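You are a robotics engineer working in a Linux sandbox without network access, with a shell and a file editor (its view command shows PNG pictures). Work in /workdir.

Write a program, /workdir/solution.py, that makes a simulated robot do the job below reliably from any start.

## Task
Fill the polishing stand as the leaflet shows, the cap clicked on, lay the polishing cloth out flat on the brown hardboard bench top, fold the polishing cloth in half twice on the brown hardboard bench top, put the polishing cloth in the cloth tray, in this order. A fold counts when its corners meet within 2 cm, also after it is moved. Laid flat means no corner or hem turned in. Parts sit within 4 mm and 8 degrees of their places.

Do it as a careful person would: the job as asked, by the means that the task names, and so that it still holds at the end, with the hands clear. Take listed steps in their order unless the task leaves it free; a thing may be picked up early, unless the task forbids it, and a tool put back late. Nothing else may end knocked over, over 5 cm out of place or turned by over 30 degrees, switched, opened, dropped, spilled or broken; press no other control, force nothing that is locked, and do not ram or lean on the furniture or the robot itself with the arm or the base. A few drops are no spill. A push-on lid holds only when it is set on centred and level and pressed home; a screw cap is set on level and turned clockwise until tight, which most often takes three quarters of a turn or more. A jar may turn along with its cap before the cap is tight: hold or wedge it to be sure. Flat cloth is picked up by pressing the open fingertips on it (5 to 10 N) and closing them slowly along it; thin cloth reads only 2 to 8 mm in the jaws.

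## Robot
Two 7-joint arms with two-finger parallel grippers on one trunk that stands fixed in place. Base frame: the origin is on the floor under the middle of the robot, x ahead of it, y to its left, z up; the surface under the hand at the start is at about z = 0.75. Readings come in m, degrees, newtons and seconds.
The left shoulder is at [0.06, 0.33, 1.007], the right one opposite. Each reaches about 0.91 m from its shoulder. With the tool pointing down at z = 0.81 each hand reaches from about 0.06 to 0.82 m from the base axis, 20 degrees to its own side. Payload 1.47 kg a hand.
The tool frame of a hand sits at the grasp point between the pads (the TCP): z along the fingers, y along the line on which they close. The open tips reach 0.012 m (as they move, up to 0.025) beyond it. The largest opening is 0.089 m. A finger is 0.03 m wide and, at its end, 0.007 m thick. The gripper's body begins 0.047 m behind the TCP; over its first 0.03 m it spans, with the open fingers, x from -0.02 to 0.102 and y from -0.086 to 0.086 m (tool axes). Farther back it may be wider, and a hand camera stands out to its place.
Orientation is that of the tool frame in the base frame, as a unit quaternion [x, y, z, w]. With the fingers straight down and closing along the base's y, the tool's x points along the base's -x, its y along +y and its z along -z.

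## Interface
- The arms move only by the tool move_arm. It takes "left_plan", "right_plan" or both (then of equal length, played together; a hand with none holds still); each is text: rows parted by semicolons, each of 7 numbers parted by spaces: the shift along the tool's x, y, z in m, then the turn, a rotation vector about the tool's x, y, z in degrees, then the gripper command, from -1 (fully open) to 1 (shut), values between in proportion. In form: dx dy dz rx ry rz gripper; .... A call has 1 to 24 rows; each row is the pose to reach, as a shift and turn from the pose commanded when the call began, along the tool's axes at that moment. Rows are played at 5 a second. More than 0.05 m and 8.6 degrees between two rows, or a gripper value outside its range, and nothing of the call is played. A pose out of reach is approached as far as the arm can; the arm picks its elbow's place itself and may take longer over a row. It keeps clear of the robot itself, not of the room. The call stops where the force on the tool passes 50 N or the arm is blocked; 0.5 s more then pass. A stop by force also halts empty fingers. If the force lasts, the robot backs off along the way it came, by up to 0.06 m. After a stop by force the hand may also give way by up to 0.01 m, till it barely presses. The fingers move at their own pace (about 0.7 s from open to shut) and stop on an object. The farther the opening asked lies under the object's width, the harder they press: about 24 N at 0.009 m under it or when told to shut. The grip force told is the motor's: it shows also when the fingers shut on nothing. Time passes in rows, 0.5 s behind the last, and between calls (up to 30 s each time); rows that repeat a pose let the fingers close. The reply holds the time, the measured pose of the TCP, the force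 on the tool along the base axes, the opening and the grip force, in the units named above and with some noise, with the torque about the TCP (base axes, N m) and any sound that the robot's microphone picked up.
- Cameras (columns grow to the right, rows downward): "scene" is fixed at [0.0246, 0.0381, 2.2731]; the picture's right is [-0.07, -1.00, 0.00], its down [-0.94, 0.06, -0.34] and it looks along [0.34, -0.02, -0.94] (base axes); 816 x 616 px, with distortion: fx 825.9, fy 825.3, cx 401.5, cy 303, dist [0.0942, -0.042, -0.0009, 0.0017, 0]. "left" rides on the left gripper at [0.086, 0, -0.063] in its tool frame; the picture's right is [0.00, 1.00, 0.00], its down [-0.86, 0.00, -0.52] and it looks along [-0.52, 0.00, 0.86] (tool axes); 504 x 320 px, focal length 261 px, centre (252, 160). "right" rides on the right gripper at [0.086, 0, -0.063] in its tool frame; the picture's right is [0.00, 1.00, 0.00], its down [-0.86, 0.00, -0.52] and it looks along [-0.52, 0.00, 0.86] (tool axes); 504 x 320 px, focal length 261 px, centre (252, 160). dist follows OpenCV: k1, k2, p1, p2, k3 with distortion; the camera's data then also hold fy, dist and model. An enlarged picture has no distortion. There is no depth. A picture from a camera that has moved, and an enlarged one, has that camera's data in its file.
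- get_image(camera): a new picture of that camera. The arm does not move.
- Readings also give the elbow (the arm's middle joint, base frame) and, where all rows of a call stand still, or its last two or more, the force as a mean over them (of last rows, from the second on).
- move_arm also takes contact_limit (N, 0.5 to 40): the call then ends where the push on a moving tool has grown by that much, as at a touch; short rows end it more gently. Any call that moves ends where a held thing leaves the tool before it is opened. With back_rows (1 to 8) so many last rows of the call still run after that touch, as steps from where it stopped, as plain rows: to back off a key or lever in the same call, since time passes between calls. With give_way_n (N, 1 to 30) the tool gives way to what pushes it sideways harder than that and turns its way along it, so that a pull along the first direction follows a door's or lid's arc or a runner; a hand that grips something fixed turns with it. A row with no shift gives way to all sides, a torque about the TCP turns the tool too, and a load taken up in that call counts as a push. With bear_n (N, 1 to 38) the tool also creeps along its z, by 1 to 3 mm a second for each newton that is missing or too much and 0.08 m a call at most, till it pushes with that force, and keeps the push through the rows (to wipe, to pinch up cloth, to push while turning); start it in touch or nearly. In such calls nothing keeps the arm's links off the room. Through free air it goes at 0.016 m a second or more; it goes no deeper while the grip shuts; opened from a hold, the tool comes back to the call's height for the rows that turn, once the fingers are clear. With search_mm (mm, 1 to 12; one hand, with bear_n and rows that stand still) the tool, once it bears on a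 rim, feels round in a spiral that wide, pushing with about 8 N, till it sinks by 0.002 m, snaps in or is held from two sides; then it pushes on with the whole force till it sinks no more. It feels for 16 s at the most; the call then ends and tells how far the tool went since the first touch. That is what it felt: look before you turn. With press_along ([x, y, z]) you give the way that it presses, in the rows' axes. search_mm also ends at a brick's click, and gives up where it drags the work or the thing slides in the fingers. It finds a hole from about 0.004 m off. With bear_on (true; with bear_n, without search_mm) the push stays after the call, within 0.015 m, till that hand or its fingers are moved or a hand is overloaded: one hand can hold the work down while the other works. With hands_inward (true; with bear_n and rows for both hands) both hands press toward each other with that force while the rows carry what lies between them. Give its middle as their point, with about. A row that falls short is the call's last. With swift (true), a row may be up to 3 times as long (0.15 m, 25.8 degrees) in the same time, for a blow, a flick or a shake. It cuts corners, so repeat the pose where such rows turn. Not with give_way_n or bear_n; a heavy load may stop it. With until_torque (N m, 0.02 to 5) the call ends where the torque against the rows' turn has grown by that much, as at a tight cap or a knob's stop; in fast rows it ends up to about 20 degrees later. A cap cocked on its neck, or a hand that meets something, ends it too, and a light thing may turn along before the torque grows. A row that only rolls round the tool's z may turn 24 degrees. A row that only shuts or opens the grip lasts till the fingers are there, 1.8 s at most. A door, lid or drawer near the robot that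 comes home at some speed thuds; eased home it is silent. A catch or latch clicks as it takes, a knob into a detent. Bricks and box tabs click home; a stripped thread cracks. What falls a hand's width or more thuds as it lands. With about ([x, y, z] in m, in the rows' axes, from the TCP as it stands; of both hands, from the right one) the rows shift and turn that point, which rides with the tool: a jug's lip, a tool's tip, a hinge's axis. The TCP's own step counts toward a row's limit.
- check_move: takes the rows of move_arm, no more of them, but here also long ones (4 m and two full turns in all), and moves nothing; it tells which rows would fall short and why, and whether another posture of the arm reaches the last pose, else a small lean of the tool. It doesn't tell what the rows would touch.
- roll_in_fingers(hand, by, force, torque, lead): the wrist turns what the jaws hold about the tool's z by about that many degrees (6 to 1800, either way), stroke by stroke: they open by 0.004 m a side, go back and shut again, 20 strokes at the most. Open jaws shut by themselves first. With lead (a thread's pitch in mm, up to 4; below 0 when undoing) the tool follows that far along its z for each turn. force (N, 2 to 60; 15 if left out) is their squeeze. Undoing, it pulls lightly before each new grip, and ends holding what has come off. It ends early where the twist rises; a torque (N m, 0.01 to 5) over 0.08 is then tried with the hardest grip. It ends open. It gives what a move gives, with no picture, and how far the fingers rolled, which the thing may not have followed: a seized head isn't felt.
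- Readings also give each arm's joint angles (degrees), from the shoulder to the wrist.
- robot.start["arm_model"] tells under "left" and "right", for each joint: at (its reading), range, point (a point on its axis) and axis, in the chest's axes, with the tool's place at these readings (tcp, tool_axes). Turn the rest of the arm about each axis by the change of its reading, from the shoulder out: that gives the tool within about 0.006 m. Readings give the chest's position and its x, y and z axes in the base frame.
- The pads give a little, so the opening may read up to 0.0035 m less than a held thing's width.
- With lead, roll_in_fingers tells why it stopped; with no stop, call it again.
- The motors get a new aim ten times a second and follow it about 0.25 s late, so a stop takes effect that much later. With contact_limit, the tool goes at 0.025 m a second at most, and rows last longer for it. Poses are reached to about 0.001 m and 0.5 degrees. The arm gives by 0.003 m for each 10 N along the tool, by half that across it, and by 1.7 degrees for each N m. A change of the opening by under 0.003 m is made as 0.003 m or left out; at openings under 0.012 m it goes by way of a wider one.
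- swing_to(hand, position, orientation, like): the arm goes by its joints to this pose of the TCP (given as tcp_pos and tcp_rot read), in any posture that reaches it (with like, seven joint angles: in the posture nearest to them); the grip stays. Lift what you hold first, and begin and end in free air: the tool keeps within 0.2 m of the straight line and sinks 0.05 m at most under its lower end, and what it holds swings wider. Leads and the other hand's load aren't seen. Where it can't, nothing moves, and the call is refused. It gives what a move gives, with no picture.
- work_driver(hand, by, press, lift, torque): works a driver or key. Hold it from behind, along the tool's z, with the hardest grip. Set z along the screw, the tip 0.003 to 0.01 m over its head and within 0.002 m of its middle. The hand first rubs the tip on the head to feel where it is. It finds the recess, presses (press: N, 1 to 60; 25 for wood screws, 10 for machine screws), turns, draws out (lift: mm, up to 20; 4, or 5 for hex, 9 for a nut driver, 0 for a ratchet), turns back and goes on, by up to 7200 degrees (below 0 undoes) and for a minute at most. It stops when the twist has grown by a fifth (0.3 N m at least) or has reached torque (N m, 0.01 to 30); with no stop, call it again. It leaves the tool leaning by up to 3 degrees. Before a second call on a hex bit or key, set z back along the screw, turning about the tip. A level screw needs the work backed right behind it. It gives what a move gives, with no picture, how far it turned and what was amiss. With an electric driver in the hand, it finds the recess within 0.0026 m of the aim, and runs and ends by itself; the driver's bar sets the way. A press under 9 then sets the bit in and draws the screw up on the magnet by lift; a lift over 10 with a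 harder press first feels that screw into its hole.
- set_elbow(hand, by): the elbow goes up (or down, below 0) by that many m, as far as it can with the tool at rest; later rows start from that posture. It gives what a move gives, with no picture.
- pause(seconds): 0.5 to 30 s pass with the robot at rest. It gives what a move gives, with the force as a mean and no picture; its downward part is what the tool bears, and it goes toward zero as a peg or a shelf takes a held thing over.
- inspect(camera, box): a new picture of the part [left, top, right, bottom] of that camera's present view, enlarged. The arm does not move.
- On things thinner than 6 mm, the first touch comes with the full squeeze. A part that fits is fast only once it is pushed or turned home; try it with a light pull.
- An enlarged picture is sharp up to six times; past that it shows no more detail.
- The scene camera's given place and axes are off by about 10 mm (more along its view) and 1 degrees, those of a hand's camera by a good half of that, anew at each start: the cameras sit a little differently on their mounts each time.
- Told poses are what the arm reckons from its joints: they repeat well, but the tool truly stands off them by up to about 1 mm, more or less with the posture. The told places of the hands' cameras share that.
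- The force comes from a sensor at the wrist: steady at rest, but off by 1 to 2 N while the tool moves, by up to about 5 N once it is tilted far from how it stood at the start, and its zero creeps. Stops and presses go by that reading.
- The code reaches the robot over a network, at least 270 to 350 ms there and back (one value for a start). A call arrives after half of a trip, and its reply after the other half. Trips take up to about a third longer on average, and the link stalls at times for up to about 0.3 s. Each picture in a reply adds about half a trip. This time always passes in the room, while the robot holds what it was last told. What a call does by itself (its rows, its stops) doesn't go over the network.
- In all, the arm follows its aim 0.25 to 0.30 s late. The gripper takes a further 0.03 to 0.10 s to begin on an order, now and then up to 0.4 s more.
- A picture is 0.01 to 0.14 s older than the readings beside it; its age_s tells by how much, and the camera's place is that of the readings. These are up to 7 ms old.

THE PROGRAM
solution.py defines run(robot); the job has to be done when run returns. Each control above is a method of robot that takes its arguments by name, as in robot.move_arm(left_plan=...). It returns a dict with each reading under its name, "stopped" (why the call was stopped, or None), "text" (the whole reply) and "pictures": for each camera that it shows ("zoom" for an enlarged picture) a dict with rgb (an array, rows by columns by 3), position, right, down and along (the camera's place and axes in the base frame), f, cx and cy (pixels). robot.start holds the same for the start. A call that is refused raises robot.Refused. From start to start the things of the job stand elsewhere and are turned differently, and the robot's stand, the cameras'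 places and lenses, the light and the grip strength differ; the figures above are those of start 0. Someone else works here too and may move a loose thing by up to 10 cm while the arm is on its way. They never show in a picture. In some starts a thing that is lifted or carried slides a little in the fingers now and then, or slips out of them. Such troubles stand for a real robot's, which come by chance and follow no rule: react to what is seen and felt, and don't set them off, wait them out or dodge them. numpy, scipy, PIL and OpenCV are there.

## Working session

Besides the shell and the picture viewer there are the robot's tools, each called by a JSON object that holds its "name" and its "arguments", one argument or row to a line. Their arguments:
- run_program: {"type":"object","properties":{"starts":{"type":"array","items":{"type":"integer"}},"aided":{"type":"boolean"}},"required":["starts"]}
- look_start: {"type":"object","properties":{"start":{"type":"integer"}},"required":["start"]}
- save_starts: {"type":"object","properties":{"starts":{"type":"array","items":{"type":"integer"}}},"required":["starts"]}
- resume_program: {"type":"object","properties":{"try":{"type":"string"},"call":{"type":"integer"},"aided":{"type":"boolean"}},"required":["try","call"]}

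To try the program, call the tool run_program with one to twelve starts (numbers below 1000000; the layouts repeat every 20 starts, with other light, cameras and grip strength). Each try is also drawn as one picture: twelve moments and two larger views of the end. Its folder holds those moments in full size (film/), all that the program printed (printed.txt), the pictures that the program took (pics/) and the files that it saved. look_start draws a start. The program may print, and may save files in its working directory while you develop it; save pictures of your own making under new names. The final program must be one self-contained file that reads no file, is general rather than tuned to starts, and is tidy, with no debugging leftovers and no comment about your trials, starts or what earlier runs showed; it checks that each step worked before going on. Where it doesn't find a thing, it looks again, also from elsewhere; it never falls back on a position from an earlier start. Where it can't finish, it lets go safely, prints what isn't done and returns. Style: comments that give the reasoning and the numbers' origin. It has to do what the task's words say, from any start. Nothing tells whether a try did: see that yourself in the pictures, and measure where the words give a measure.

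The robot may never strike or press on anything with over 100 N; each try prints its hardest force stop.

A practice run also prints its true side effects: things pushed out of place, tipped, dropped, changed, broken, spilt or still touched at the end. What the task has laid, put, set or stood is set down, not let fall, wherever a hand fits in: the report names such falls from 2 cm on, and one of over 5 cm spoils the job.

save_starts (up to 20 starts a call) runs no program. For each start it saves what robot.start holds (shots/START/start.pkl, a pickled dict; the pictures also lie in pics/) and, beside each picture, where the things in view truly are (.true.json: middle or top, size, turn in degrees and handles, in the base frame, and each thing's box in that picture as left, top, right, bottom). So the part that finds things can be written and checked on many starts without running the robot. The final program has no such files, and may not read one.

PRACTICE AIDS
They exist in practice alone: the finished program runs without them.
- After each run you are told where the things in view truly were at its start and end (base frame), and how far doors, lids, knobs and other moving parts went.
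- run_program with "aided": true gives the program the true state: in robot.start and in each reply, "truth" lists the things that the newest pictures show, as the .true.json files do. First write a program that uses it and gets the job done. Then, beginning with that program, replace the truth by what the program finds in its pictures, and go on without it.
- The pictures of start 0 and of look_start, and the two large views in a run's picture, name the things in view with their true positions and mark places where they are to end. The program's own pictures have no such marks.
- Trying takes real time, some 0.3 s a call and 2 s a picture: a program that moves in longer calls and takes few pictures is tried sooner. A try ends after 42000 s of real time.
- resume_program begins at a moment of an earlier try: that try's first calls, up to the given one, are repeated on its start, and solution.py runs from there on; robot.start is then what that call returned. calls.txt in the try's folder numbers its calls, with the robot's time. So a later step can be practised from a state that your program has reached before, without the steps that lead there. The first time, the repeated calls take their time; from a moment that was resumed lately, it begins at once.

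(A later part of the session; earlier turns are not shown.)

View /tmp/m.png

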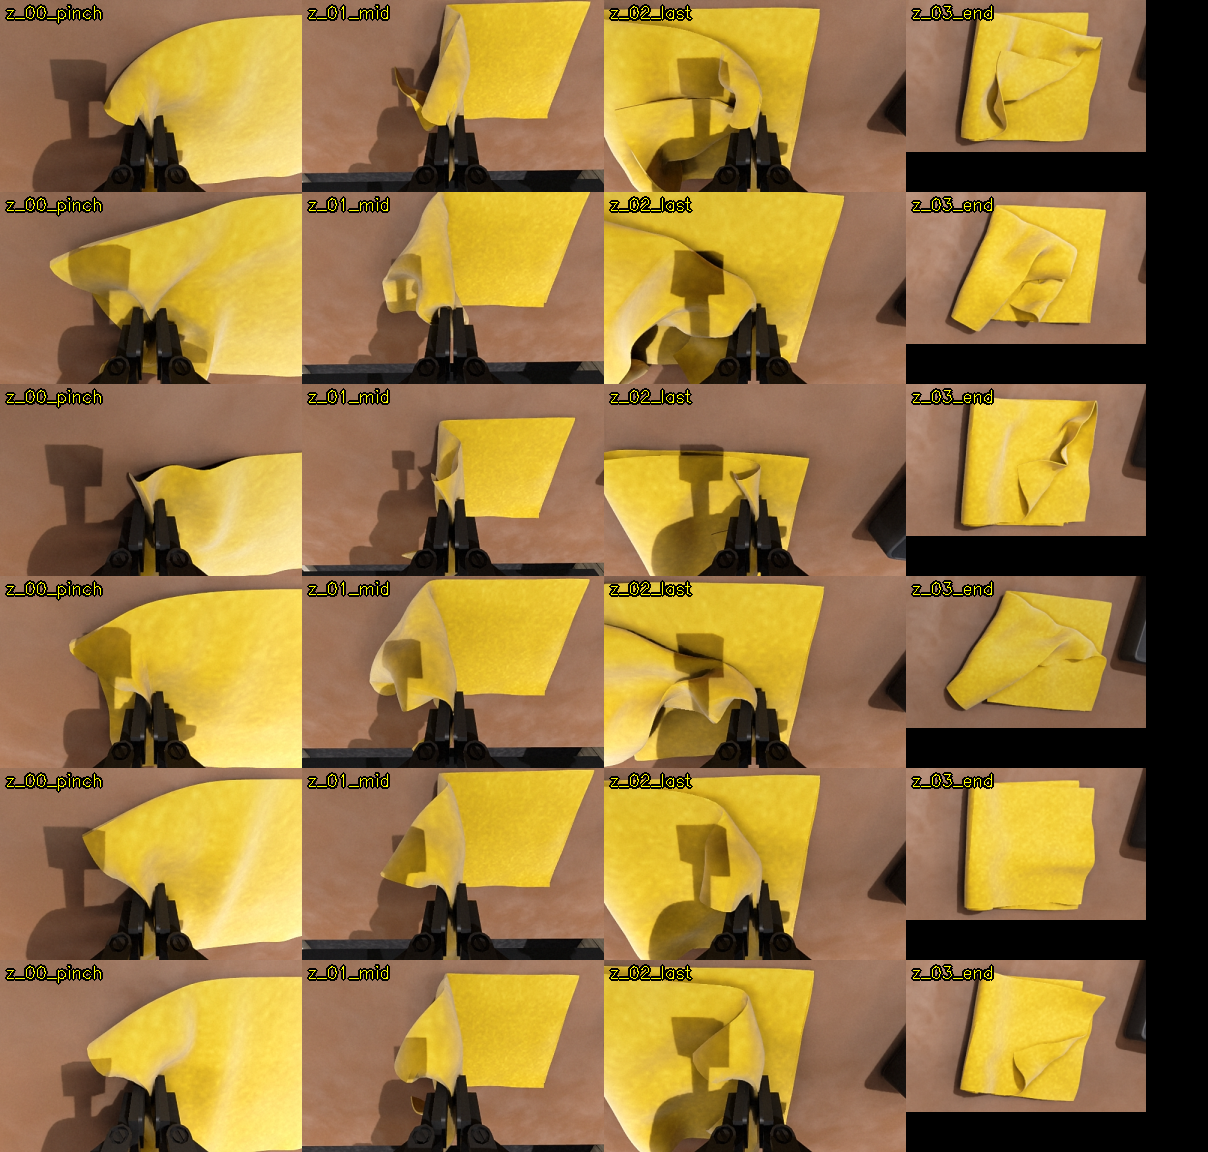

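```bash
cd /workdir && wc -l src/*.py && cat src/74_fold.py
```

```text
   442 src/10_motion.py
   302 src/20_camera.py
   279 src/30_shapes.py
    63 src/35_bench.py
   248 src/40_kit.py
   459 src/42_fill.py
   146 src/50_outline.py
   221 src/60_hands.py
   169 src/70_cloth.py
   214 src/72_flatten.py
   194 src/74_fold.py
    98 src/76_stow.py
    61 src/90_run.py
  2896 total
# ----------------------------------------------------------------------------
# Folding the cloth
# ----------------------------------------------------------------------------

MID_OPENING = 0.05      # for a pinch across the middle of a hem
DROP = (SIDE - MID_OPENING) / 2         # what hangs below the fingers from such a pinch
# Fingertips behind their last place and over the bench while they lay the two hanging halves down.
LAY_HALVES = [(DROP + 0.04, DROP + 0.02), (DROP + 0.005, DROP - 0.01), (0.04, 0.04), (0.0, 0.008)]
# Shares of the way and heights of the fingertips. They go up and down at 45 degrees, so that the cloth hangs
# straight from them: a lower way drags the other half along, and a higher one rolls the crease too far.
CARRY = [(0.07, 0.028), (0.2, 0.056), (0.5, 0.113), (0.545, 0.113), (0.99, 0.01), (1.0, 0.01)]
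PAIR_OPENING = 0.052
PAIR_LESS = 0.015
PAIR_STEP = 0.0023      # what two layers measure under a pressing fingertip
PAIR_PRESS = 9.0
PAIR_LEVER = -0.004
ASIDE = 0.0


class Folder:
    """Folds once by lifting the cloth along its middle, and again by carrying one short end over to the other."""

    def __init__(self, place):
        self.place, self.hands, self.rig, self.z = place, place.hands, place.rig, place.z

    # The first fold

    def mid_grips(self, outline):
        """Stances that pinch the middles of the left and the right hem, the cameras inward if that can be."""
        middle, ahead, _, _ = outline.axes(X)
        spots = []
        for out in (left_of(ahead), -left_of(ahead)):
            inside = np.mean(sorted(outline.quad, key=lambda xy: xy @ out)[2:], axis=0) - 0.03 * out
            spots.append(inside + (outline.extent(inside, out, 0.06) - FINGER_HALF) * out)
        grip = Stance.on(*spots)
        for turns in itertools.product((-90, 90), (90, -90)):
            yaws = grip.angle + np.array(turns)
            pitches = [next(self.hands.pitches_for(arm, xy, yaw, MID_OPENING), None)
                       for arm, xy, yaw in zip(self.rig.arms, spots, yaws)]
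            if None not in pitches:
                yield grip.but(yaws=yaws, pitches=pitches)

    def drape_plan(self, outline):
        """The grip, the stances that lift and lay down, and the way that the crease then faces; or None."""
        for grip, (spot, sense) in itertools.product(self.mid_grips(outline), self.strip_places()):
            last = Stance(spot + sense * (SIDE / 4 - MID_OPENING / 2) * X, 0.0, 0.0, grip.half + 0.001, grip.yaws - grip.angle)
            way = [grip.but(height=0.05), grip.but(height=LAY_HALVES[0][1])] + [
                last.but(middle=last.middle - sense * far * X, height=height) for far, height in LAY_HALVES]
            if self.hands.can_take(grip, MID_OPENING) and self.hands.allows(way + [last.but(middle=last.middle + sense * 0.05 * X)]):
                return grip, way, sense * X
        log("  no way to drape")  #D
        return None

    def strip_places(self):
        return [(self.place.site, 1)]

    def once(self, outline):
        """Fold the flat cloth; returns its outline and the way that its crease faces, or None if it has to be laid out anew."""
        hands, arms = self.hands, self.rig.arms
        for _ in range(4):
            plan, folded = self.drape_plan(outline), False
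            if plan:
                folded = self.drape(outline, *plan)
            else:
                self.place.swivel(outline, -heading(outline.axes(X)[1]), self.place.site)
            outline = self.place.look()
            if folded:
                return (outline, plan[2]) if outline.is_folded(1) else None
            if not outline.is_flat():
                break
        return None

    def drape(self, outline, grip, way, crease):
        """Both halves hang alike from a pinch across the middle, so their corners meet when they are laid down."""
        hands, arms = self.hands, self.rig.arms
        spots = self.place.poise(outline, grip, MID_OPENING)
        hands.pinch(spots, dict.fromkeys(spots, np.zeros(2))) if spots else None
        if not all(arm.grip == 0 for arm in arms) or not hands.hold():
            hands.withdraw(arms, MID_OPENING)
            return False
        hands.glide(way, 0.015)
        hands.leave(arms, crease, 2)
        return True

    # The second fold

    def carry_plan(self, start, ahead):
        """The cost, the arm and the yaw and pitch of a hand that can carry a short end over from `start`; or None."""
        plans = []
        for arm, side, pitch in itertools.product(self.rig.arms, (90, -90), (0, 3, -3, 7)):
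            yaw = arm.azimuth(start) + wrap(heading(ahead) + side - arm.azimuth(start))
            R = tool(yaw, pitch)
            ways = [(PAIR_OPENING / 2, 0.0, PAIR_OPENING), (PAIR_OPENING / 2, POISED, PAIR_OPENING),
                    (SIDE / 2, 0.115, 0.0), (SIDE + 0.025, 0.008, LEAVE[0][2])]
            poses = [(at(start + far * ahead, self.z + height) - tip_reach(opening) * R[:, 2], R, opening)
                     for far, height, opening in ways]
            if all(abs(arm.twist(p, R)) < 140 and self.hands.room(p, R, opening) > 0.006 and arm.bends(p, R)
                   for p, R, opening in poses):
                reach = max(np.linalg.norm(p[:2] - arm.shoulder) for p, _, _ in poses)
                plans.append((abs(pitch) / 10 + reach + abs(yaw - arm.azimuth(start)) / 300, arm, yaw, pitch))
        return min(plans, key=lambda plan: plan[0], default=None)

    @staticmethod
    def step_roll(opening):
        """The roll that has one fingertip on the bench and the other, 0.007 m thick like it, on two layers."""
        return math.degrees(PAIR_STEP / (max(opening, 0.012) + 0.007))

    def take_pair(self, arm, hem, ahead, yaw, pitch):
        """Pinch both layers of a short end from its edge.

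        Both fingers must bear: the inner one to pin the bottom layer, the outer one so that this cannot slip
        under it. They do so within about a degree of roll, which the wrist's torque shows.
        """
        rig, xy = self.rig, hem + (PAIR_OPENING / 2 - BEYOND_HEM) * ahead
        sense, trim = np.sign(ahead @ direction(yaw + 90)), 0.0
        rig.pause()
        force, torque = arm.force, arm.torque
        if not self.hands.land({arm: xy}, PAIR_PRESS):
            return False

        def pose(opening):
            R = tool(yaw, pitch, sense * (self.step_roll(opening) + trim))
            p = at(xy + ahead * (PAIR_OPENING - opening) / 2 - tip_reach(opening) * R[:2, 2], 0)
            return at(p, level - lowest(finger_boxes(opening), p, R)), R, opening

        for _ in range(4):
            push = arm.force - force
            lever = np.cross(UP, arm.torque - torque - np.cross(arm.tip - arm.p, push))[:2] @ ahead / max(push[2], 3.0)
            log("   pinch lever %.0f trim %.1f F %.1f" % (1000 * lever, trim, push[2]))  #D
            if abs(lever - PAIR_LEVER) < 0.011:
                break
            # The load passes from one finger to the other, 0.055 m, over about 1.7 degrees.
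            trim += (lever - PAIR_LEVER) * 1.7 / 0.055
            R = tool(yaw, pitch, sense * (self.step_roll(PAIR_OPENING) + trim))
            rig.follow({arm: [(at(xy, arm.tip[2]) - tip_reach(PAIR_OPENING) * R[:, 2], R, None)] + [(None, None, None)] * 4},
                       onward=True, bear_n=PAIR_PRESS)
        level = lowest(finger_boxes(PAIR_OPENING), arm.p, arm.R)
        rig.follow({arm: [pose(opening) for opening in [*np.linspace(PAIR_OPENING, 0, 11)[1:], 0, 0]]},
                   onward=True, bear_n=PAIR_PRESS)
        log("   pinch w %.1f" % (1000 * arm.width))  #D
        return arm.width > ONE_LAYER

    def carry(self, outline, start, goal, arm, yaw, pitch):
        """One attempt to carry the end at `start` over to that at `goal`; False if it was not taken."""
        rig, hands, ahead = self.rig, self.hands, unit(goal - start)
        xy = start + (PAIR_OPENING / 2 - BEYOND_HEM) * ahead
        R = tool(yaw, pitch, self.step_roll(PAIR_OPENING) * np.sign(ahead @ direction(yaw + 90)))
        rig.park(rig.other(arm))
        rig.travel({arm: (at(xy, self.z + POISED) - tip_reach(PAIR_OPENING) * R[:, 2], R, PAIR_OPENING)}, self.z + CROSSING, ROW_STEP)
        if not (self.place.in_place(outline, {arm: xy}) and self.take_pair(arm, start, ahead, yaw, pitch)):
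            hands.withdraw([arm], PAIR_OPENING)
            return False
        R, held, end = tool(yaw, pitch), arm.tip[:2], goal - (PAIR_OPENING - PAIR_LESS) * ahead

        def pose(xy, height):
            return at(xy, self.z + height) - tip_reach(0.0) * R[:, 2], R, None

        way = [pose(held + share * (end - held), height) for share, height in CARRY]
        rig.follow({arm: way[:3]}, 0.02, onward=True)
        self.spy("mid", arm, outline, goal, ahead)  #D
        rig.follow({arm: way[3:]}, 0.02, onward=True)
        self.spy("last", arm, outline, goal, ahead)  #D
        hands.leave([arm], ahead, 4)
        return True

    def spy(self, *a):  #D
        pass  #D

    def again(self, outline, crease, senses=(1, -1)):
        """Fold the once folded cloth again.

        Returns its outline and the way to the corner where the creases meet, or None like `once`.
        """
        for _ in range(4):
            middle, crease, _, _ = outline.axes(crease)
            middle, plans = middle - ASIDE * crease, []
            for sense in senses:
                ahead = sense * left_of(crease)
                start = middle - ahead * outline.extent(middle, -ahead, 2 * FINGER_HALF, 90)
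                goal = middle + ahead * outline.extent(middle, ahead, 2 * FINGER_HALF)
                plan = self.carry_plan(start, ahead)
                plans += [(plan[0], start, goal, *plan[1:])] if plan else []
            if not plans:
                log("  no way to fold")  #D
                return None
            _, start, goal, *hand = min(plans, key=lambda plan: plan[0])
            log("  carry", start, goal, hand[0].name, hand[1:])  #D
            folded = self.carry(outline, start, goal, *hand)
            outline = self.place.look()
            if folded:
                return (outline, unit(crease + unit(start - goal))) if outline.is_folded(2) else None
            if not outline.is_folded(1):
                break
        return None
```

```bash
cd /workdir && cat exp/m6.py exp/m4.py exp/lib5.py exp/lib3.py exp/lib4.py
```

```text
def xfold(c,o,g):
    """parametrised second fold"""
    hands,rig=c.hands,c.rig; f=Folder(c); Watch.tag='carry'; C0=Watch.C.copy()
    sense=g('sense',-1); arm=getattr(rig,g('arm','left' if sense<0 else 'right')); rig.park(rig.other(arm))
    m,crease,_,_=o.axes(g('crease',X)); ahead=sense*left_of(crease); m=m-g('aside',0)/1000*crease
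    opening=g('op',50)/1000; beyond=g('beyond',3)/1000; press=g('press',9); target=g('lever',0); pitch=g('pitch',0); step=g('step',2.3)/1000
    start=m-ahead*o.extent(m,-ahead,0.03,90); goal=m+ahead*o.extent(m,ahead,0.03)
    xy=start+ahead*(opening/2-beyond); yaw=heading(crease)+g('yaw',0); s=np.sign(ahead@direction(yaw+90)); trim=0
    sr=lambda w:math.degrees(step/(max(w,0.012)+0.007))
    R=tool(yaw,pitch,s*sr(opening))
    rig.travel({arm:(at(xy,c.z+0.04)-tip_reach(opening)*R[:,2],R,opening)},c.z+0.14,ROW_STEP)
    rig.pause(); zero=[arm.force,arm.torque]; hands.land({arm:xy},press); notes=[]
    def level_out(w):
        nonlocal trim
        for k in range(4):
            L,F=lever_now(rig,arm,zero,ahead)
            if abs(L-target)<g('tol',8) or k==3: break
            trim+=(L-target)*1.7/55; R=tool(yaw,pitch,s*(sr(w)+trim))
            rig.follow({arm:[(arm.tip-tip_reach(w)*R[:,2],R,None)]+[(None,None,None)]*4},onward=True,bear_n=press)
        notes.append('L%.0f/%.1f'%(L,trim))
    level_out(opening); last=opening; lift=g('lift',0)/1000
    def pose(w):
        R=tool(yaw,pitch,s*(sr(w)+trim-math.degrees(lift*np.clip((opening-w-g('after',8)/1000)/0.012,0,1)/(max(w,0.02)+0.007))))
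        p=at(xy+ahead*(opening-w)*g('share',0.5)-tip_reach(w)*R[:2,2],0)
        return at(p,level-lowest(finger_boxes(w),p,R)),R,w
    for w in g('stages',(0,)):
        w=w/1000; n=max(1,int(round(abs(last-w)/g('pace',0.005)))); level=lowest(finger_boxes(last),arm.p,arm.R)
        rig.follow({arm:[pose(x) for x in [*np.linspace(last,w,n+1)[1:],w,w]]},onward=True,bear_n=press); last=w
        L,F=lever_now(rig,arm,zero,ahead); notes.append('w%.1f L%.0f F%.0f'%(1000*arm.width,L,F))
    A=np.array([ahead,left_of(ahead)]); order=np.lexsort((-C0[:,2],C0[:,:2]@ahead>m@ahead))
    def shot(tag):
        r=rig.robot.get_image(camera=arm.name); C=np.array(truth(r,'polishing cloth')[0]['own_corners'])
        cv2.imwrite('z_%02d_%s.png'%(len(SHOTS),tag),r['pictures'][arm.name]['rgb'][...,::-1]); SHOTS.append(tag)
        notes.append('| %s w%.1f d%s z%s'%(tag,1000*arm.width,np.round(1000*(C-C0)[order,:2]@ahead).astype(int).tolist(),np.round(1000*C[order[:2],2]-750).astype(int).tolist()))
    shot('pinch')
    held,end=arm.tip[:2],goal-(opening-beyond-g('past',10)/1000)*ahead
    def cp(sh,h):
        R=tool(yaw,pitch*(1-sh),-s*g('roll',0)*np.clip((sh-0.3)/0.6,0,1)); return at(held+sh*(end-held),c.z+h)-tip_reach(0)*R[:,2],R,None
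    way=[cp(*x) for x in g('carry',CARRY)]
    rig.follow({arm:way[:3]},0.02,onward=True); shot('mid')
    rig.follow({arm:way[3:]},0.02,onward=True); shot('last')
    hands.leave([arm],ahead,4); log('  SCAN',*notes); o=c.look(); end_zoom(c,o); return o
OPS['x']=xfold
def pop_variant():
    L=open('/workdir/dev/queue.txt').read().strip().split('\n'); open('/workdir/dev/queue.txt','w').write('\n'.join(L[1:])+'\n'); log('VARIANT',L[0]); return eval('dict(%s)'%L[0])
def run(robot):
    import traceback
    try:
        v=pop_variant(); g=v.get; globals().update(g('set',{}))
        c=resumed(robot,g('key','061_110')); o=c.look(); f=Folder(c); crease=g('crease',1)*X; heart=None
        for op in g('ops'):
            if op=='one': o,crease=f.once(o)
            if op=='two':
                r=f.again(o,crease,g('senses',(1,-1))); end_zoom(c,Watch.o)
                if not r: break
                o,heart=r
            if op=='stow': log('PUT',Stower(c).put_away(o,heart))
    except Exception: log(traceback.format_exc())
_watch=watch
def watch(s,o):
    tag=Watch.tag; _watch(s,o); Watch.o=o
    if Watch.C is not None and o.share<0.7:
        C=Watch.C; log('   G',tag,'xy',np.round(1000*np.sort(spatial.distance.pdist(C[:,:2]))),((C-at(C.mean(0) if o.share<0.35 else o.middle,0.75))*1000).round().astype(int).tolist(),'box',np.round(1000*np.array(o.axes(X)[2:])))
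    return o
def end_zoom(c,o,tag='end'):
    rig=c.rig; v=o.views[0]; uv=v.project([at(p,c.z) for p in o.box]); lo,hi=uv.min(0)-8,uv.max(0)+8
    pic=rig.robot.inspect(camera='left',box=[int(max(0,lo[0])),int(max(0,lo[1])),int(min(503,hi[0])),int(min(319,hi[1]))])['pictures']['zoom']
    im=np.ascontiguousarray(pic['rgb'][...,::-1]); k=400/max(im.shape[:2])
    cv2.imwrite('z_%02d_%s.png'%(len(SHOTS),tag),cv2.resize(im,None,fx=k,fy=k,interpolation=cv2.INTER_AREA)); SHOTS.append(tag)
SPY=1
def fold_spy(s,tag,arm,o,goal,ahead):
    if not SPY: return
    r=s.rig.robot.get_image(camera=arm.name); t=truth(r,'polishing cloth')
    if t:
        C=np.array(t[0]['own_corners']); A=np.array([ahead,left_of(ahead)])
        log('   T',tag,'w %.1f'%(1000*arm.width),'tip',np.round(1000*A@(arm.tip[:2]-goal)),np.c_[1000*(C[:,:2]-goal)@A.T,1000*C[:,2]-750].round().astype(int).tolist())
    if tag!='down': cv2.imwrite('z_%02d_%s.png'%(len(SHOTS),tag),r['pictures'][arm.name]['rgb'][...,::-1]); SHOTS.append(tag)
Folder.spy=fold_spy
def clear_parts(rig,kit):
    """experiment only: move the parts near the cloth to the far left"""
    L=rig.left; z=kit.z; s=kit.stand.T[:2,3]; b=s+[0.065,-0.335]; filler=Filler(kit)
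    P=sorted([t for t in kit.loose if t.T[1,3]-b[1]<0.27],key=lambda t:-t.shape.height)
    for t in P:
        g=filler.plain_grasp(t) if kit.stands(t) else filler.righting_grasp(t)
        if g is None: continue
        p,R=split(t.T@g.pose); opening=g.opening
        free=[b+[x,y] for y in np.arange(0.58,0.3,-0.02) for x in np.arange(-0.1,-0.31,-0.02)]
        free=[q for q in free if min(np.linalg.norm(q-o.T[:2,3]) for o in kit.loose)>0.075 and np.linalg.norm(kit.stand.cloud[:,:2]-q,axis=1).min()>0.06 and np.linalg.norm(q-L.shoulder)>0.27]
        q=free[0] if free else b+[0.15,0.6]
        rig.travel({L:(p+0.06*UP,R,opening)},z+0.15,0.048); rig.go(L,p,step=0.01); rig.set_grip(L,0)
        d=at(q-t.T[:2,3],0); R2=R if L.reaches(p+d,R) else tool(0)
        rig.travel({L:(p+d+0.04*UP,R2,None)},z+0.17,0.048); rig.go(L,p+d+0.002*UP,step=0.008); rig.set_grip(L,t.shape.width+0.012)
        rig.go(L,at(L.p,z+0.16),step=0.03); t.T=frame(d)@t.T
    log('cleared',len(P),rig.reply['clock'])
class Watch:
    n=0; tag='heap'; C=None; open=0
def true_cloth():
    c=[t for q in REC[-2:] for t in q['truth'] if t['name']=='polishing cloth']
    return c[0] if c else None
def watch(s,o):
    REC[-1]['tag']=Watch.tag; REC[-1]['site']=s.site; REC[-1]['z']=s.z; Watch.n+=1; c=true_cloth()
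    ch=Chart(o.middle-0.23,o.middle+0.23,0.001); v=o.views[-1]; pts=ch.points(s.z+0.002)
    im=v.sample(v.rgb,pts)[...,::-1].copy()
    cv2.polylines(im,[ch.pixel(o.points).round().astype(np.int32)],True,(255,0,0),1)
    F=lambda a:' '.join('%.0f'%(1000*x) for x in a)
    if o.share>0.05:
        for k in o.corners: cv2.circle(im,tuple(ch.pixel(k.xy).astype(int).tolist()),7,(0,0,255),2 if k.flaw<1.6 else 1)
        log('LOOK',Watch.tag,'t=%.0f n=%d r=%.0f'%(s.rig.reply['clock'],s.rig.robot.n,(time.time()-T0)/60),'area %.3f'%(o.area/SIDE**2),'sides',F(o.sides),'diag',F(o.diagonals),'box',F(o.axes(X)[2:]),'wav',F([o.waviness]),'whole',o.whole,'flat',o.is_flat(0.007),'flaws',*['%.1f'%k.flaw for k in o.corners if k.flaw<3])
    if c:
        C=np.array(c['own_corners']); Watch.C=C; D=lambda i,j:np.linalg.norm(C[i]-C[j]); Watch.open=c['lies_open']
        for q in C: cv2.circle(im,tuple(ch.pixel(q).astype(int).tolist()),3,(0,160,0),-1)
        log('  TRUE open',c['lies_open'],'top %.0f'%(1000*c['top_z']-750),'sides',F([D(i,(i+1)%4) for i in range(4)]),'diag',F([D(0,2),D(1,3)]),'at',((C-at(o.middle,0.75))*1000).round().astype(int).tolist())
    cv2.imwrite('top_%02d_%s.png'%(Watch.n,Watch.tag),im[::-1,::-1]); dump('rec',REC); Watch.tag='again'
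    return o
T0=time.time()
_look=Workplace.look; _lat=Workplace.look_at_tray
Workplace.look=lambda s,*a:watch(s,_look(s,*a))
def watched_tray(s):
    o=_lat(s)
    if Watch.tag=='stow': watch(s,o); log('  beyond tray %.1f'%(1000*s.beyond_tray(o.points).max()))
    return o
Workplace.look_at_tray=watched_tray
def tagged(cls,name):
    f=getattr(cls,name)
    def g(s,*a,**k):
        Watch.tag=name; return f(s,*a,**k)
    setattr(cls,name,g)
for _c,_n in((Spreader,'spread'),(Spreader,'gather'),(Spreader,'pull'),(Spreader,'brush'),(Workplace,'swivel'),(Folder,'drape'),(Folder,'carry'),(Stower,'stow')): tagged(_c,_n)
SHOTS=[]
def snap(rig,arm,tag):
    im=rig.robot.inspect(camera=arm.name,box=[152,160,352,315])['pictures']['zoom']['rgb']
    cv2.imwrite('z_%02d_%02d_%s.png'%(Watch.n,len(SHOTS),tag),cv2.resize(np.ascontiguousarray(im[...,::-1]),(360,279),interpolation=cv2.INTER_AREA)); SHOTS.append(tag)
def cloth_only(rig):
    rig.swing(rig.right,np.array([0.35,-0.35,1.10]),tool(0,0))
    bench=Bench(); kit=Kit(rig,bench); kit.begin(); clear_parts(rig,kit)
    c=Workplace(rig,bench,kit.stand,np.concatenate([kit.stand.cloud,moved(kit.stand.T@frame(at(RING,0.02)),BOTTLE.cloud),bench.leaflet]))
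    c.begin(); return c
def resumed(robot,key):
    """experiment only: the cloth's worker as it was in an earlier try"""
    resume_start(robot)
    if 'chest position' not in robot.start: robot.start['chest position']=[0,0,1.007]
    s=pickle.load(open('/workdir/dev/state/%s.pkl'%key,'rb')); robot=record(robot); rig=Rig(robot)
    for a in rig.arms: a.mount=s['mount'][a.name]; a.bench=s['col'][a.name]; a.grip=a.width
    bench=Bench(); vars(bench).update(s['bench']); stand=Thing(STAND,s['stand'])
    c=Workplace(rig,bench,stand,np.concatenate([stand.cloud,moved(stand.T@frame(at(RING,0.02)),BOTTLE.cloud),bench.leaflet]))
    global find_fixture
    keep=find_fixture; find_fixture=lambda *a:(s['tray'],1.0); c.find_tray([]); find_fixture=keep; c.site=s['site']
    return c
def zoom(rig,arm,point,tag,size=0.05):
    """enlarged picture round a place, and the true corners"""
    place=arm.p+arm.R@CAMERA_PLACE; q=(np.asarray(point)-place)@(arm.R@CAMERA_AXES); u,v=261*q[:2]/q[2]+[252,160]; h=max(30,261*size/q[2])
    u,v=np.clip(u,h,503-h),np.clip(v,min(h,159),319-min(h,159))
    r=rig.robot.inspect(camera=arm.name,box=[int(u-h),max(0,int(v-0.75*h)),int(u+h),min(319,int(v+0.75*h))])
    cv2.imwrite('z_%02d_%s.png'%(len(SHOTS),tag),cv2.resize(np.ascontiguousarray(r['pictures']['zoom']['rgb'][...,::-1]),(440,330),interpolation=cv2.INTER_AREA)); SHOTS.append(tag)
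    t=truth(r,'polishing cloth')
    if t: log('   T',tag,((np.array(t[0]['own_corners'])-[0,0,0.75])*1000).round().astype(int).tolist(),'top',t[0]['top_z'])
def corners_now(rig,tag,arm=None):
    r=rig.robot.inspect(camera='scene',box=[250,100,560,400]) if arm is None else rig.robot.get_image(camera=arm.name)
    t=truth(r,'polishing cloth')
    if t: log('   T',tag,((np.array(t[0]['own_corners'])-[0,0,0.75])*1000).round().astype(int).tolist(),'top',t[0]['top_z'])
    return np.array(t[0]['own_corners']) if t else None
```

```bash
cd /workdir && cat src/60_hands.py src/70_cloth.py
```

```text
# ----------------------------------------------------------------------------
# Two hands on the cloth
# ----------------------------------------------------------------------------

PRESS = 7.0             # N on the open fingertips for a pinch: the middle of what the task advises
SLIDE = 3.0             # N on shut fingertips to slide the cloth: it clings to them far more than to the bench
ONE_LAYER = 0.0012      # a pinch of one layer reads 2 to 3 mm, an empty one 0
TWO_LAYERS = 0.0042     # and one of two layers 5 to 7 mm
CROSSING = 0.14         # fingertips over the bench on the way: above the capped bottle
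POISED = 0.075          # and before they go down: above a heap of cloth

# A hem is pinched from its edge: the outer finger comes down on the bench just beyond it and pushes it
# against the inner one, which pins the cloth. All layers then stand up between them as one low ridge.
HEM_OPENING = 0.05
BEYOND_HEM = 0.003
HEM_INSET = 0.01        # from the corner to the finger's middle; a corner that sticks out would be creased
RIDGE = 0.042           # the length of cloth that such a ridge takes up
PITCHES = (0, 3, -3, 7, -7, 12, -12, 18, -18)
# A hem that has been turned over is let go on the move: way, height over the cloth and opening. The
# trailing finger stays while the grip opens, then pushes the ridge over and strokes it flat.
LEAVE = [(0.015, 0.006, 0.03), (0.035, 0.004, None), (0.07, 0.0025, None)]


class Stance:
    """Both hands' places as figures that can be blended without the hands crossing.

    middle: between the fingertips; height: their lowest edge's over the bench;
    angle: the turn of the line from right to left, 0 when they are side by side;
    half: half their distance; yaws, pitches and rolls: of the left and the right tool, the yaws not wrapped.
    """

    def __init__(self, middle, height, angle, half, yaws, pitches=(0.0, 0.0), rolls=(0.0, 0.0)):
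        self.middle, self.height, self.angle, self.half = np.array(middle, float), height, angle, half
        self.yaws, self.pitches, self.rolls = np.array([yaws, pitches, rolls], float)

    @classmethod
    def on(cls, left, right, *turns):
        return cls((left + right) / 2, 0.0, wrap(heading(left - right) - 90), np.linalg.norm(left - right) / 2,
                   *turns or [(0.0, 0.0)])

    def but(self, **changes):
        return Stance(**{**vars(self), **changes})

    def toward(self, other, share):
        return Stance(**{name: value + share * (vars(other)[name] - value) for name, value in vars(self).items()})

    @property
    def spots(self):
        return [self.middle + side * self.half * direction(self.angle + 90) for side in (1, -1)]


def blended(stances, count=4):
    return [a.toward(b, (k + 1) / count) for a, b in zip(stances, stances[1:]) for k in range(count)]


class Hands:
    """The moves that all work on the cloth is made of."""

    def __init__(self, rig, bench, obstacles):
        self.rig, self.bench, self.z = rig, bench, bench.z
        self.arms = rig.arms
        self.obstacles = obstacles

    def poses(self, stance, opening=0.0):
        heights = self.z + stance.height + FINGER_HALF * np.abs(np.sin(np.radians(stance.pitches)))
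        return {arm: arm.leaning(at(xy, z), tool(*turns), opening) for arm, xy, z, *turns in
                zip(self.arms, stance.spots, heights, stance.yaws, stance.pitches, stance.rolls)}

    def room(self, p, R, opening):
        return clearance(hand_boxes(opening), p, R, self.obstacles)

    def pitches_for(self, arm, xy, yaw, opening):
        """The pitches with which a hand can press both fingertips on a spot, the least first.

        Only pitch keeps the two tips level, so no other lean will do for a pinch.
        """
        across = direction(yaw + 90) * (opening / 2 + 0.007)
        if abs(yaw - arm.azimuth(xy)) > 150 or self.bench.margin([xy + across, xy - across]) < 0.004:
            return
        for pitch in PITCHES:
            R = tool(yaw, pitch)
            p = at(xy, self.z) - tip_reach(opening) * R[:, 2]
            if min(self.room(p, R, opening), self.room(p + 0.03 * UP, R, opening)) > 0.006 and arm.bends(p, R):
                yield pitch

    def hem_grips(self, hems, inwards, layers, choices):
        """Stances that pinch at two places, with their costs; `inwards` point from each hem into the cloth.

        Each hand has its camera toward either end of the hem. Its outer finger
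        is lower by the thickness of the layers that the inner one stands on.
        """
        angle, hands = Stance.on(*hems).angle, []
        for arm, hem, other, inward in zip(self.arms, hems, hems[::-1], inwards):
            xy, grips = hem + inward * (HEM_OPENING / 2 - BEYOND_HEM), []
            for yaw in angle + wrap(heading(inward) - angle, 180) + np.array([90, -90]):
                # The camera stands out by 0.105 m and the other hand's wrist by 0.055 m.
                if 0.06 < direction(yaw) @ (other - hem) <= math.dist(hem, other) < 0.15:
                    continue
                roll = math.degrees(layers * THICKNESS / (HEM_OPENING + 0.007)) * np.sign(inward @ direction(yaw + 90))
                grips += [(abs(pitch) / 15 + abs(yaw - arm.azimuth(xy)) / 300, xy, yaw, pitch, roll)
                          for pitch in itertools.islice(self.pitches_for(arm, xy, yaw, HEM_OPENING), choices)]
            hands.append(grips)
        for left, right in itertools.product(*hands):
            costs, spots, *turns = zip(left, right)
            yield sum(costs), Stance.on(*spots, *turns)

    def allows(self, stances, opening=0.0):
        """Whether the hands can take these stances, clear of each other and of all that stands about."""
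        if any(abs(yaw - arm.azimuth(xy)) > 152 for stance in stances
               for arm, xy, yaw in zip(self.arms, stance.spots, stance.yaws)):
            return False
        for stance in stances:
            poses = self.poses(stance, opening)
            left, right = [arm.spheres(p, R, opening) for arm, (p, R) in poses.items()]
            if left is None or right is None or any(self.room(p, R, opening) < 0.004 for p, R in poses.values()):
                return False
            if (spatial.distance.cdist(left[:, :3], right[:, :3]) - left[:, 3:] - right[:, 3]).min() < 0.012:
                return False
        return True

    def approach(self, grip):
        """The way from side by side to just over a grip; the hands turn before they close in."""
        wide = grip.but(height=CROSSING, half=max(grip.half, 0.13))
        return blended([Stance(grip.middle, 0.25, 0.0, 0.15, (0, 0)), wide], 3) + [
            grip.but(height=CROSSING - 0.02), grip.but(height=POISED)]

    def can_take(self, grip, opening=0.0):
        return self.allows([grip] + self.approach(grip)[::-1], opening)

    def glide(self, stances, step=0.03, opening=None):
        ways = [self.poses(stance, opening or 0.0) for stance in stances]
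        return self.rig.follow({arm: [(*poses[arm], opening) for poses in ways] for arm in self.arms}, step, onward=True)

    def shift(self, moves, step=0.015, **options):
        """Move {arm: [(shift, opening), ...]} from where the hands are, without turning."""
        return self.rig.follow({arm: [(arm.p + shift, None, opening) for shift, opening in way]
                                for arm, way in moves.items()}, step, onward=True, **options)

    def land(self, spots, force):
        """Bring the fingertips down on {arm: xy} and let them bear; False if they meet something hard first."""
        moves = {}
        for arm, xy in spots.items():
            sink = lowest(finger_boxes(arm.width), arm.p, arm.R) - self.z - 0.012
            # The last 0.01 m go along the fingers.
            moves[arm] = [(at(xy - arm.tip[:2] + 0.01 * arm.R[:2, 2] / arm.R[2, 2], -sink), None)]
        stop = self.shift(moves, 0.01)
        if stop or any(np.linalg.norm(arm.force) > 12 for arm in spots):
            log("   no landing", stop, *[arm.force for arm in spots])  #D
            return False
        self.rig.stay(spots, 6, onward=True, bear_n=force)
        return True

    def slide(self, stances, step=0.014):
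        """Move bearing fingertips through stances; where a hand leans, its lowest edge keeps its height."""
        fingers, ways = finger_boxes(0.0), [self.poses(stance) for stance in stances]
        paths = {}
        for arm in self.arms:
            level = lowest(fingers, arm.p, arm.R)
            paths[arm] = [(at(p, level - lowest(fingers, at(p, 0), R)), R, None) for p, R in (way[arm] for way in ways)]
        return self.rig.follow(paths, step, onward=True, bear_n=SLIDE)

    def pinch(self, spots, inwards):
        """Press the open fingertips on {arm: xy} and close them slowly, the one toward `inwards` staying where it is."""
        if self.land(spots, PRESS):
            log("   landed", *["%s h %.1f F %.0f" % (a.name[0], 1000 * (a.tip[2] - self.z), a.force[2]) for a in spots])  #D
            self.rig.follow({arm: [(arm.p + at(inwards[arm], 0) * (arm.grip - opening) / 2, None, opening)
                                   for opening in [*np.linspace(arm.grip, 0, 8)[1:], 0, 0]] for arm in spots},
                            onward=True, bear_n=PRESS)
            log("   pinch", *["%s w %.1f" % (a.name[0], a.width * 1000) for a in spots])  #D

    def take(self, spots, inwards, shifts, least=(ONE_LAYER, ONE_LAYER)):
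        """Pinch with both hands; one that holds too little tries again, shifted inward. Returns those that fail."""
        failed = self.arms
        for shift in shifts:
            if shift:
                self.shift({arm: [(0.002 * UP, 0.02), (0.03 * UP, HEM_OPENING)] for arm in failed})
            self.pinch({arm: spots[arm] + shift * inwards[arm] for arm in failed}, inwards)
            failed = [arm for arm, width in zip(self.arms, least) if arm.grip > 0 or arm.width < width]
            if not failed:
                break
        return failed

    def hold(self):
        return all(arm.width > ONE_LAYER for arm in self.arms)

    def leave(self, arms, toward, layers):
        """Let go of a hem that lies turned over, the top one of so many layers."""
        moves, opening = {}, LEAVE[0][2]
        for arm in arms:
            level = lowest(finger_boxes(opening), arm.p, arm.R) - self.z - layers * THICKNESS
            most = next((far for far in np.arange(LEAVE[-1][0], 0, -0.005)
                         if self.room(arm.p + at(far * toward, -level), arm.R, opening) > 0.004), 0.0)
            moves[arm] = [(at(min(far, most) * toward, height - level), opening) for far, height, opening in LEAVE]
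        self.shift(moves, 0.01)
        self.withdraw(arms)

    def withdraw(self, arms, opening=None):
        """Open, if asked to, and draw the fingers out upward."""
        if opening is not None and any(arm.grip < opening - 0.003 for arm in arms):
            self.shift({arm: [(0.003 * UP, (arm.grip + opening) / 2)] + [(0.004 * UP, opening)] * 2 for arm in arms})
        paths = {}
        for arm in arms:
            back = arm.p - 0.03 * arm.R[:, 2]
            paths[arm] = [(back, None, None), (arm.drawn_in(back + 0.05 * UP, arm.R), None, None)]
        self.rig.follow(paths, 0.02, onward=True)

    def stretch(self, most):
        """Draw the hands apart until the cloth between them is taut; returns half their distance."""
        left, right = self.arms
        apart = unit(at(left.p - right.p, 0))
        for _ in range(4):
            gap, pull = np.linalg.norm(left.tip - right.tip), (right.force - left.force) @ apart / 2
            # The wrists' force readings are good to about a newton.
            if gap > most - 0.002 or pull > 1.25:
                break
            self.shift({left: [(apart * (most - gap) / 2, None)], right: [(apart * (gap - most) / 2, None)]},
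                       0.004, contact_limit=1.5)
        gap, pull = np.linalg.norm(left.tip - right.tip), (right.force - left.force) @ apart / 2
        log("   taut at %.0f pull %.1f w %.1f %.1f" % (1000 * gap, pull, 1000 * left.width, 1000 * right.width))  #D
        # Each newton of pull has stretched cloth and arms by about a millimetre.
        return (gap - 0.001 * max(pull, 0)) / 2
# ----------------------------------------------------------------------------
# The cloth's place of work
# ----------------------------------------------------------------------------

# Camera x, y from the stand's, yaw and pitch for looking over the right arm's side.
TRAY_SURVEY = [(0.42, -0.35, 60, 25), (0.50, -0.45, 95, 10), (0.56, -0.45, 15, 38), (0.47, -0.60, 0, 27),
               (0.54, -0.75, -25, 38), (0.50, -0.75, -70, 10)]


class Workplace:
    """The free part of the bench between the stand and the tray, and the cloth on it."""

    def __init__(self, rig, bench, stand, standing):
        self.rig, self.bench, self.z = rig, bench, bench.z
        self.left, self.right = rig.arms
        self.stand, self.standing = stand, standing
        self.hands = Hands(rig, bench, standing)
        self.tray = self.fixtures = self.site = None

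    def begin(self):
        """Calibrate the right camera, find the tray and choose where to work."""
        self.rig.park(self.left)
        self.search_tray()
        self.choose_site()

    def search_tray(self):
        for turned in (0, 15, -15):
            views = self.rig.views_from(self.right, [
                camera_pose([x, self.stand.T[1, 3] + y, self.z + SURVEY_HEIGHT - 0.04 * (k % 2)], yaw + turned, pitch)
                for k, (x, y, yaw, pitch) in enumerate(TRAY_SURVEY)], self.z + 0.25)
            mount, _, agreed = fit_mount(views, self.z, 0.0003)
            log("right mount", mount, agreed)  #D
            if agreed >= 30:
                self.right.mount = mount
            for view in views:
                view.correct(self.right.mount)
            self.bench.add(views)
            if self.find_tray(views):
                return
        raise Trouble("the tray was not found")

    def look_at_tray(self):
        """Find the tray anew, as it may have been moved; returns the outline of the cloth in or near it."""
        self.rig.park(self.left)
        for _ in range(2):
            centre = self.tray.T[:2, 3]
            views = self.rig.views_from(self.right, [
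                camera_pose(at(centre + side * 0.06 * Y - 0.02 * X, self.z + 0.4), 0, 27) for side in (1, -1)], self.z + 0.2)
            if self.find_tray(views):
                break
            self.search_tray()
        return Outline(views, Chart(centre - 0.42, centre + 0.42, 0.001), self.z + TRAY_FLOOR)

    def beyond_tray(self, points):
        """How far places lie outside the tray's floor; below zero inside."""
        return np.abs((points - self.tray.T[:2, 3]) @ self.tray.T[:2, :2]).max(axis=-1) - (TRAY_HALF - 0.004)

    def find_tray(self, views):
        beside = self.bench.chart.points(0)[..., 1] < self.stand.T[1, 3] - 0.3
        T, rating = find_fixture(TRAY, [view.besides("yellow") for view in views],
                                 self.bench.chart, self.z, self.bench.top * beside)
        log("tray", T[:2, 3], heading(T[:, 0]), rating)  #D
        if rating > 0.25:
            self.tray = Thing(TRAY, T)
            walls = [polyline(rectangle([0, 0], half, half, z), 0.004)[0]
                     for half in (TRAY_HALF, TRAY_HALF - 0.004) for z in np.linspace(0.002, TRAY_TOP, 6)]
            walls = moved(T, np.concatenate(walls))
            self.hands.obstacles = np.concatenate([self.standing, walls])
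            self.fixtures = spatial.cKDTree(np.concatenate([self.stand.cloud, walls])[:, :2])
        return rating > 0.25

    def choose_site(self):
        """The middle of the square in which the flat cloth has the most room and is best within reach."""
        things = [self.stand.cloud[::5], self.tray.cloud[::20], self.bench.leaflet[self.bench.leaflet[:, 2] < self.z + 0.02]]

        def merit(xy):
            corners = rectangle(xy, SIDE / 2, SIDE / 2, 0)[:, :2]
            reach = [np.linalg.norm(corner - arm.shoulder) for corner, arm in
                     zip(corners, (self.right, self.right, self.left, self.left))]
            stand, tray, leaflet = [np.abs(points[:, :2] - xy).max(axis=1).min() - SIDE / 2 for points in things]
            margins = np.array([self.bench.margin(corners) - 0.015, stand - 0.005, tray, leaflet + 0.01,
                                min(reach) - 0.19, 0.77 - max(reach)])
            return -np.exp(-margins / 0.015).sum()

        middle = self.stand.T[:2, 3] + [-0.09, -0.335]
        self.site = max((middle + offset for offset in itertools.product(np.arange(-0.05, 0.06, 0.01),
                                                                         np.arange(-0.06, 0.06, 0.005))), key=merit)
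        log("site", self.site, self.site - middle, merit(self.site))  #D

    @property
    def edge(self):
        """The x of the bench's front edge."""
        return next(x for x in np.arange(self.site[0], 0, -0.002) if self.bench.margin([x, self.site[1]]) < 0.002)

    def look(self):
        """The cloth's outline from both hands' cameras; they move if it is not all in view."""
        centre = self.site
        for arm in self.rig.arms:
            self.rig.unwind(arm)
        for aside in (None, (0, 0), (0, -0.15), (0, 0.15), (0.1, 0), (0, 0)):
            self.rig.travel({arm: (*camera_pose(at(centre + side * 0.14 * Y, self.z + 0.45), 0, 24), OPEN)
                             for arm, side in ((self.left, 1), (self.right, -1))}, self.z + CROSSING + 0.03, ROW_STEP)
            outline = Outline([self.rig.look(arm) for arm in self.rig.arms],
                              Chart(centre - 0.42, centre + 0.42, 0.001), self.z)
            found = outline.area > 0.08 * SIDE ** 2
            if found and (outline.whole or aside is not None):
                return outline
            centre = np.clip(outline.middle, self.site - 0.15, self.site + 0.15) if found else self.site + (aside or 0)
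        raise Trouble("the cloth was not found")

    def in_place(self, outline, spots):
        """Whether the cloth still lies under the hands as it was seen; someone may have moved it."""
        arm = max(spots, key=lambda arm: arm is self.right)
        lost, gained = outline.differs(self.rig.look(arm), spots[arm], self.z)
        log("   differs %.2f %.2f" % (lost, gained))  #D
        return lost < 0.15

    def poise(self, outline, stance, opening):
        """Go over a stance; returns {arm: xy} to come down on, or nothing if the cloth is not there."""
        spots = dict(zip(self.rig.arms, stance.spots))
        stop = self.hands.glide(self.hands.approach(stance), 0.04, opening)
        log("   poised", stop) if stop else None  #D
        return spots if not stop and self.in_place(outline, spots) else {}

    def run_up(self, last, toward, longest):
        """How far behind the hands' last stance hanging cloth can come down on the bare bench."""
        hem = np.linspace(*last.but(half=last.half + 0.03).spots, 20)
        for far in np.arange(longest, 0, -0.005):
            line = hem - far * toward
            if self.bench.margin(line) > 0.01 and self.fixtures.query(line)[0].min() > 0.005:
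                return far
        return 0.0

    def align(self, outline, side, goal, spot):
        """Bring the folded cloth to a spot, with the side that faces about `side` toward `goal`.

        Returns its outline and that side's direction then.
        """
        for _ in range(4):
            middle, side, _, _ = outline.axes(side)
            by = wrap(heading(goal) - heading(side))
            if abs(by) < 10 and np.linalg.norm(middle - spot) < 0.02:
                break
            side = goal if self.swivel(outline, by, spot) else side
            outline = self.look()
        return outline, side

    def swivel(self, outline, by, spot):
        """Turn the cloth under one hand's open fingertips and slide it to a spot; False if it was not there."""
        rig, hands, start = self.rig, self.hands, outline.box.mean(axis=0)
        radius = np.linalg.norm(outline.points - start, axis=1).max()
        # It turns where its corners pass the stand and the tray and stay on the bench.
        pivot = max((self.site + offset for offset in itertools.product(np.arange(-0.06, 0.065, 0.01), repeat=2)),
                    key=lambda xy: min(self.fixtures.query(xy)[0], self.bench.margin(xy) + 0.01, radius + 0.015)
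                    - 0.05 * np.linalg.norm(xy - self.site))
        arm = min(rig.arms, key=lambda arm: np.linalg.norm(self.site - arm.shoulder))
        short = min(outline.box[1] - outline.box[0], outline.box[2] - outline.box[1], key=np.linalg.norm)
        easy = arm.azimuth(start) - by / 2
        yaw = easy + wrap(heading(short) - easy, 180)
        rig.park(rig.other(arm))
        rig.travel({arm: (at(start, self.z + POISED), tool(yaw), OPEN)}, self.z + CROSSING)
        landed = self.in_place(outline, {arm: start}) and hands.land({arm: start}, 2 * SLIDE)
        if landed:
            way = [(pivot, 0), (pivot, by), (spot, by)]
            stop = rig.follow({arm: [(at(xy, arm.p[2]), tool(yaw + turned), None) for xy, turned in way]}, 0.01,
                              onward=True, bear_n=2 * SLIDE)
            log("   swivelled", arm.name, "%.0f" % by, pivot - self.site, stop, arm.force)  #D
        hands.withdraw([arm])
        return landed
```

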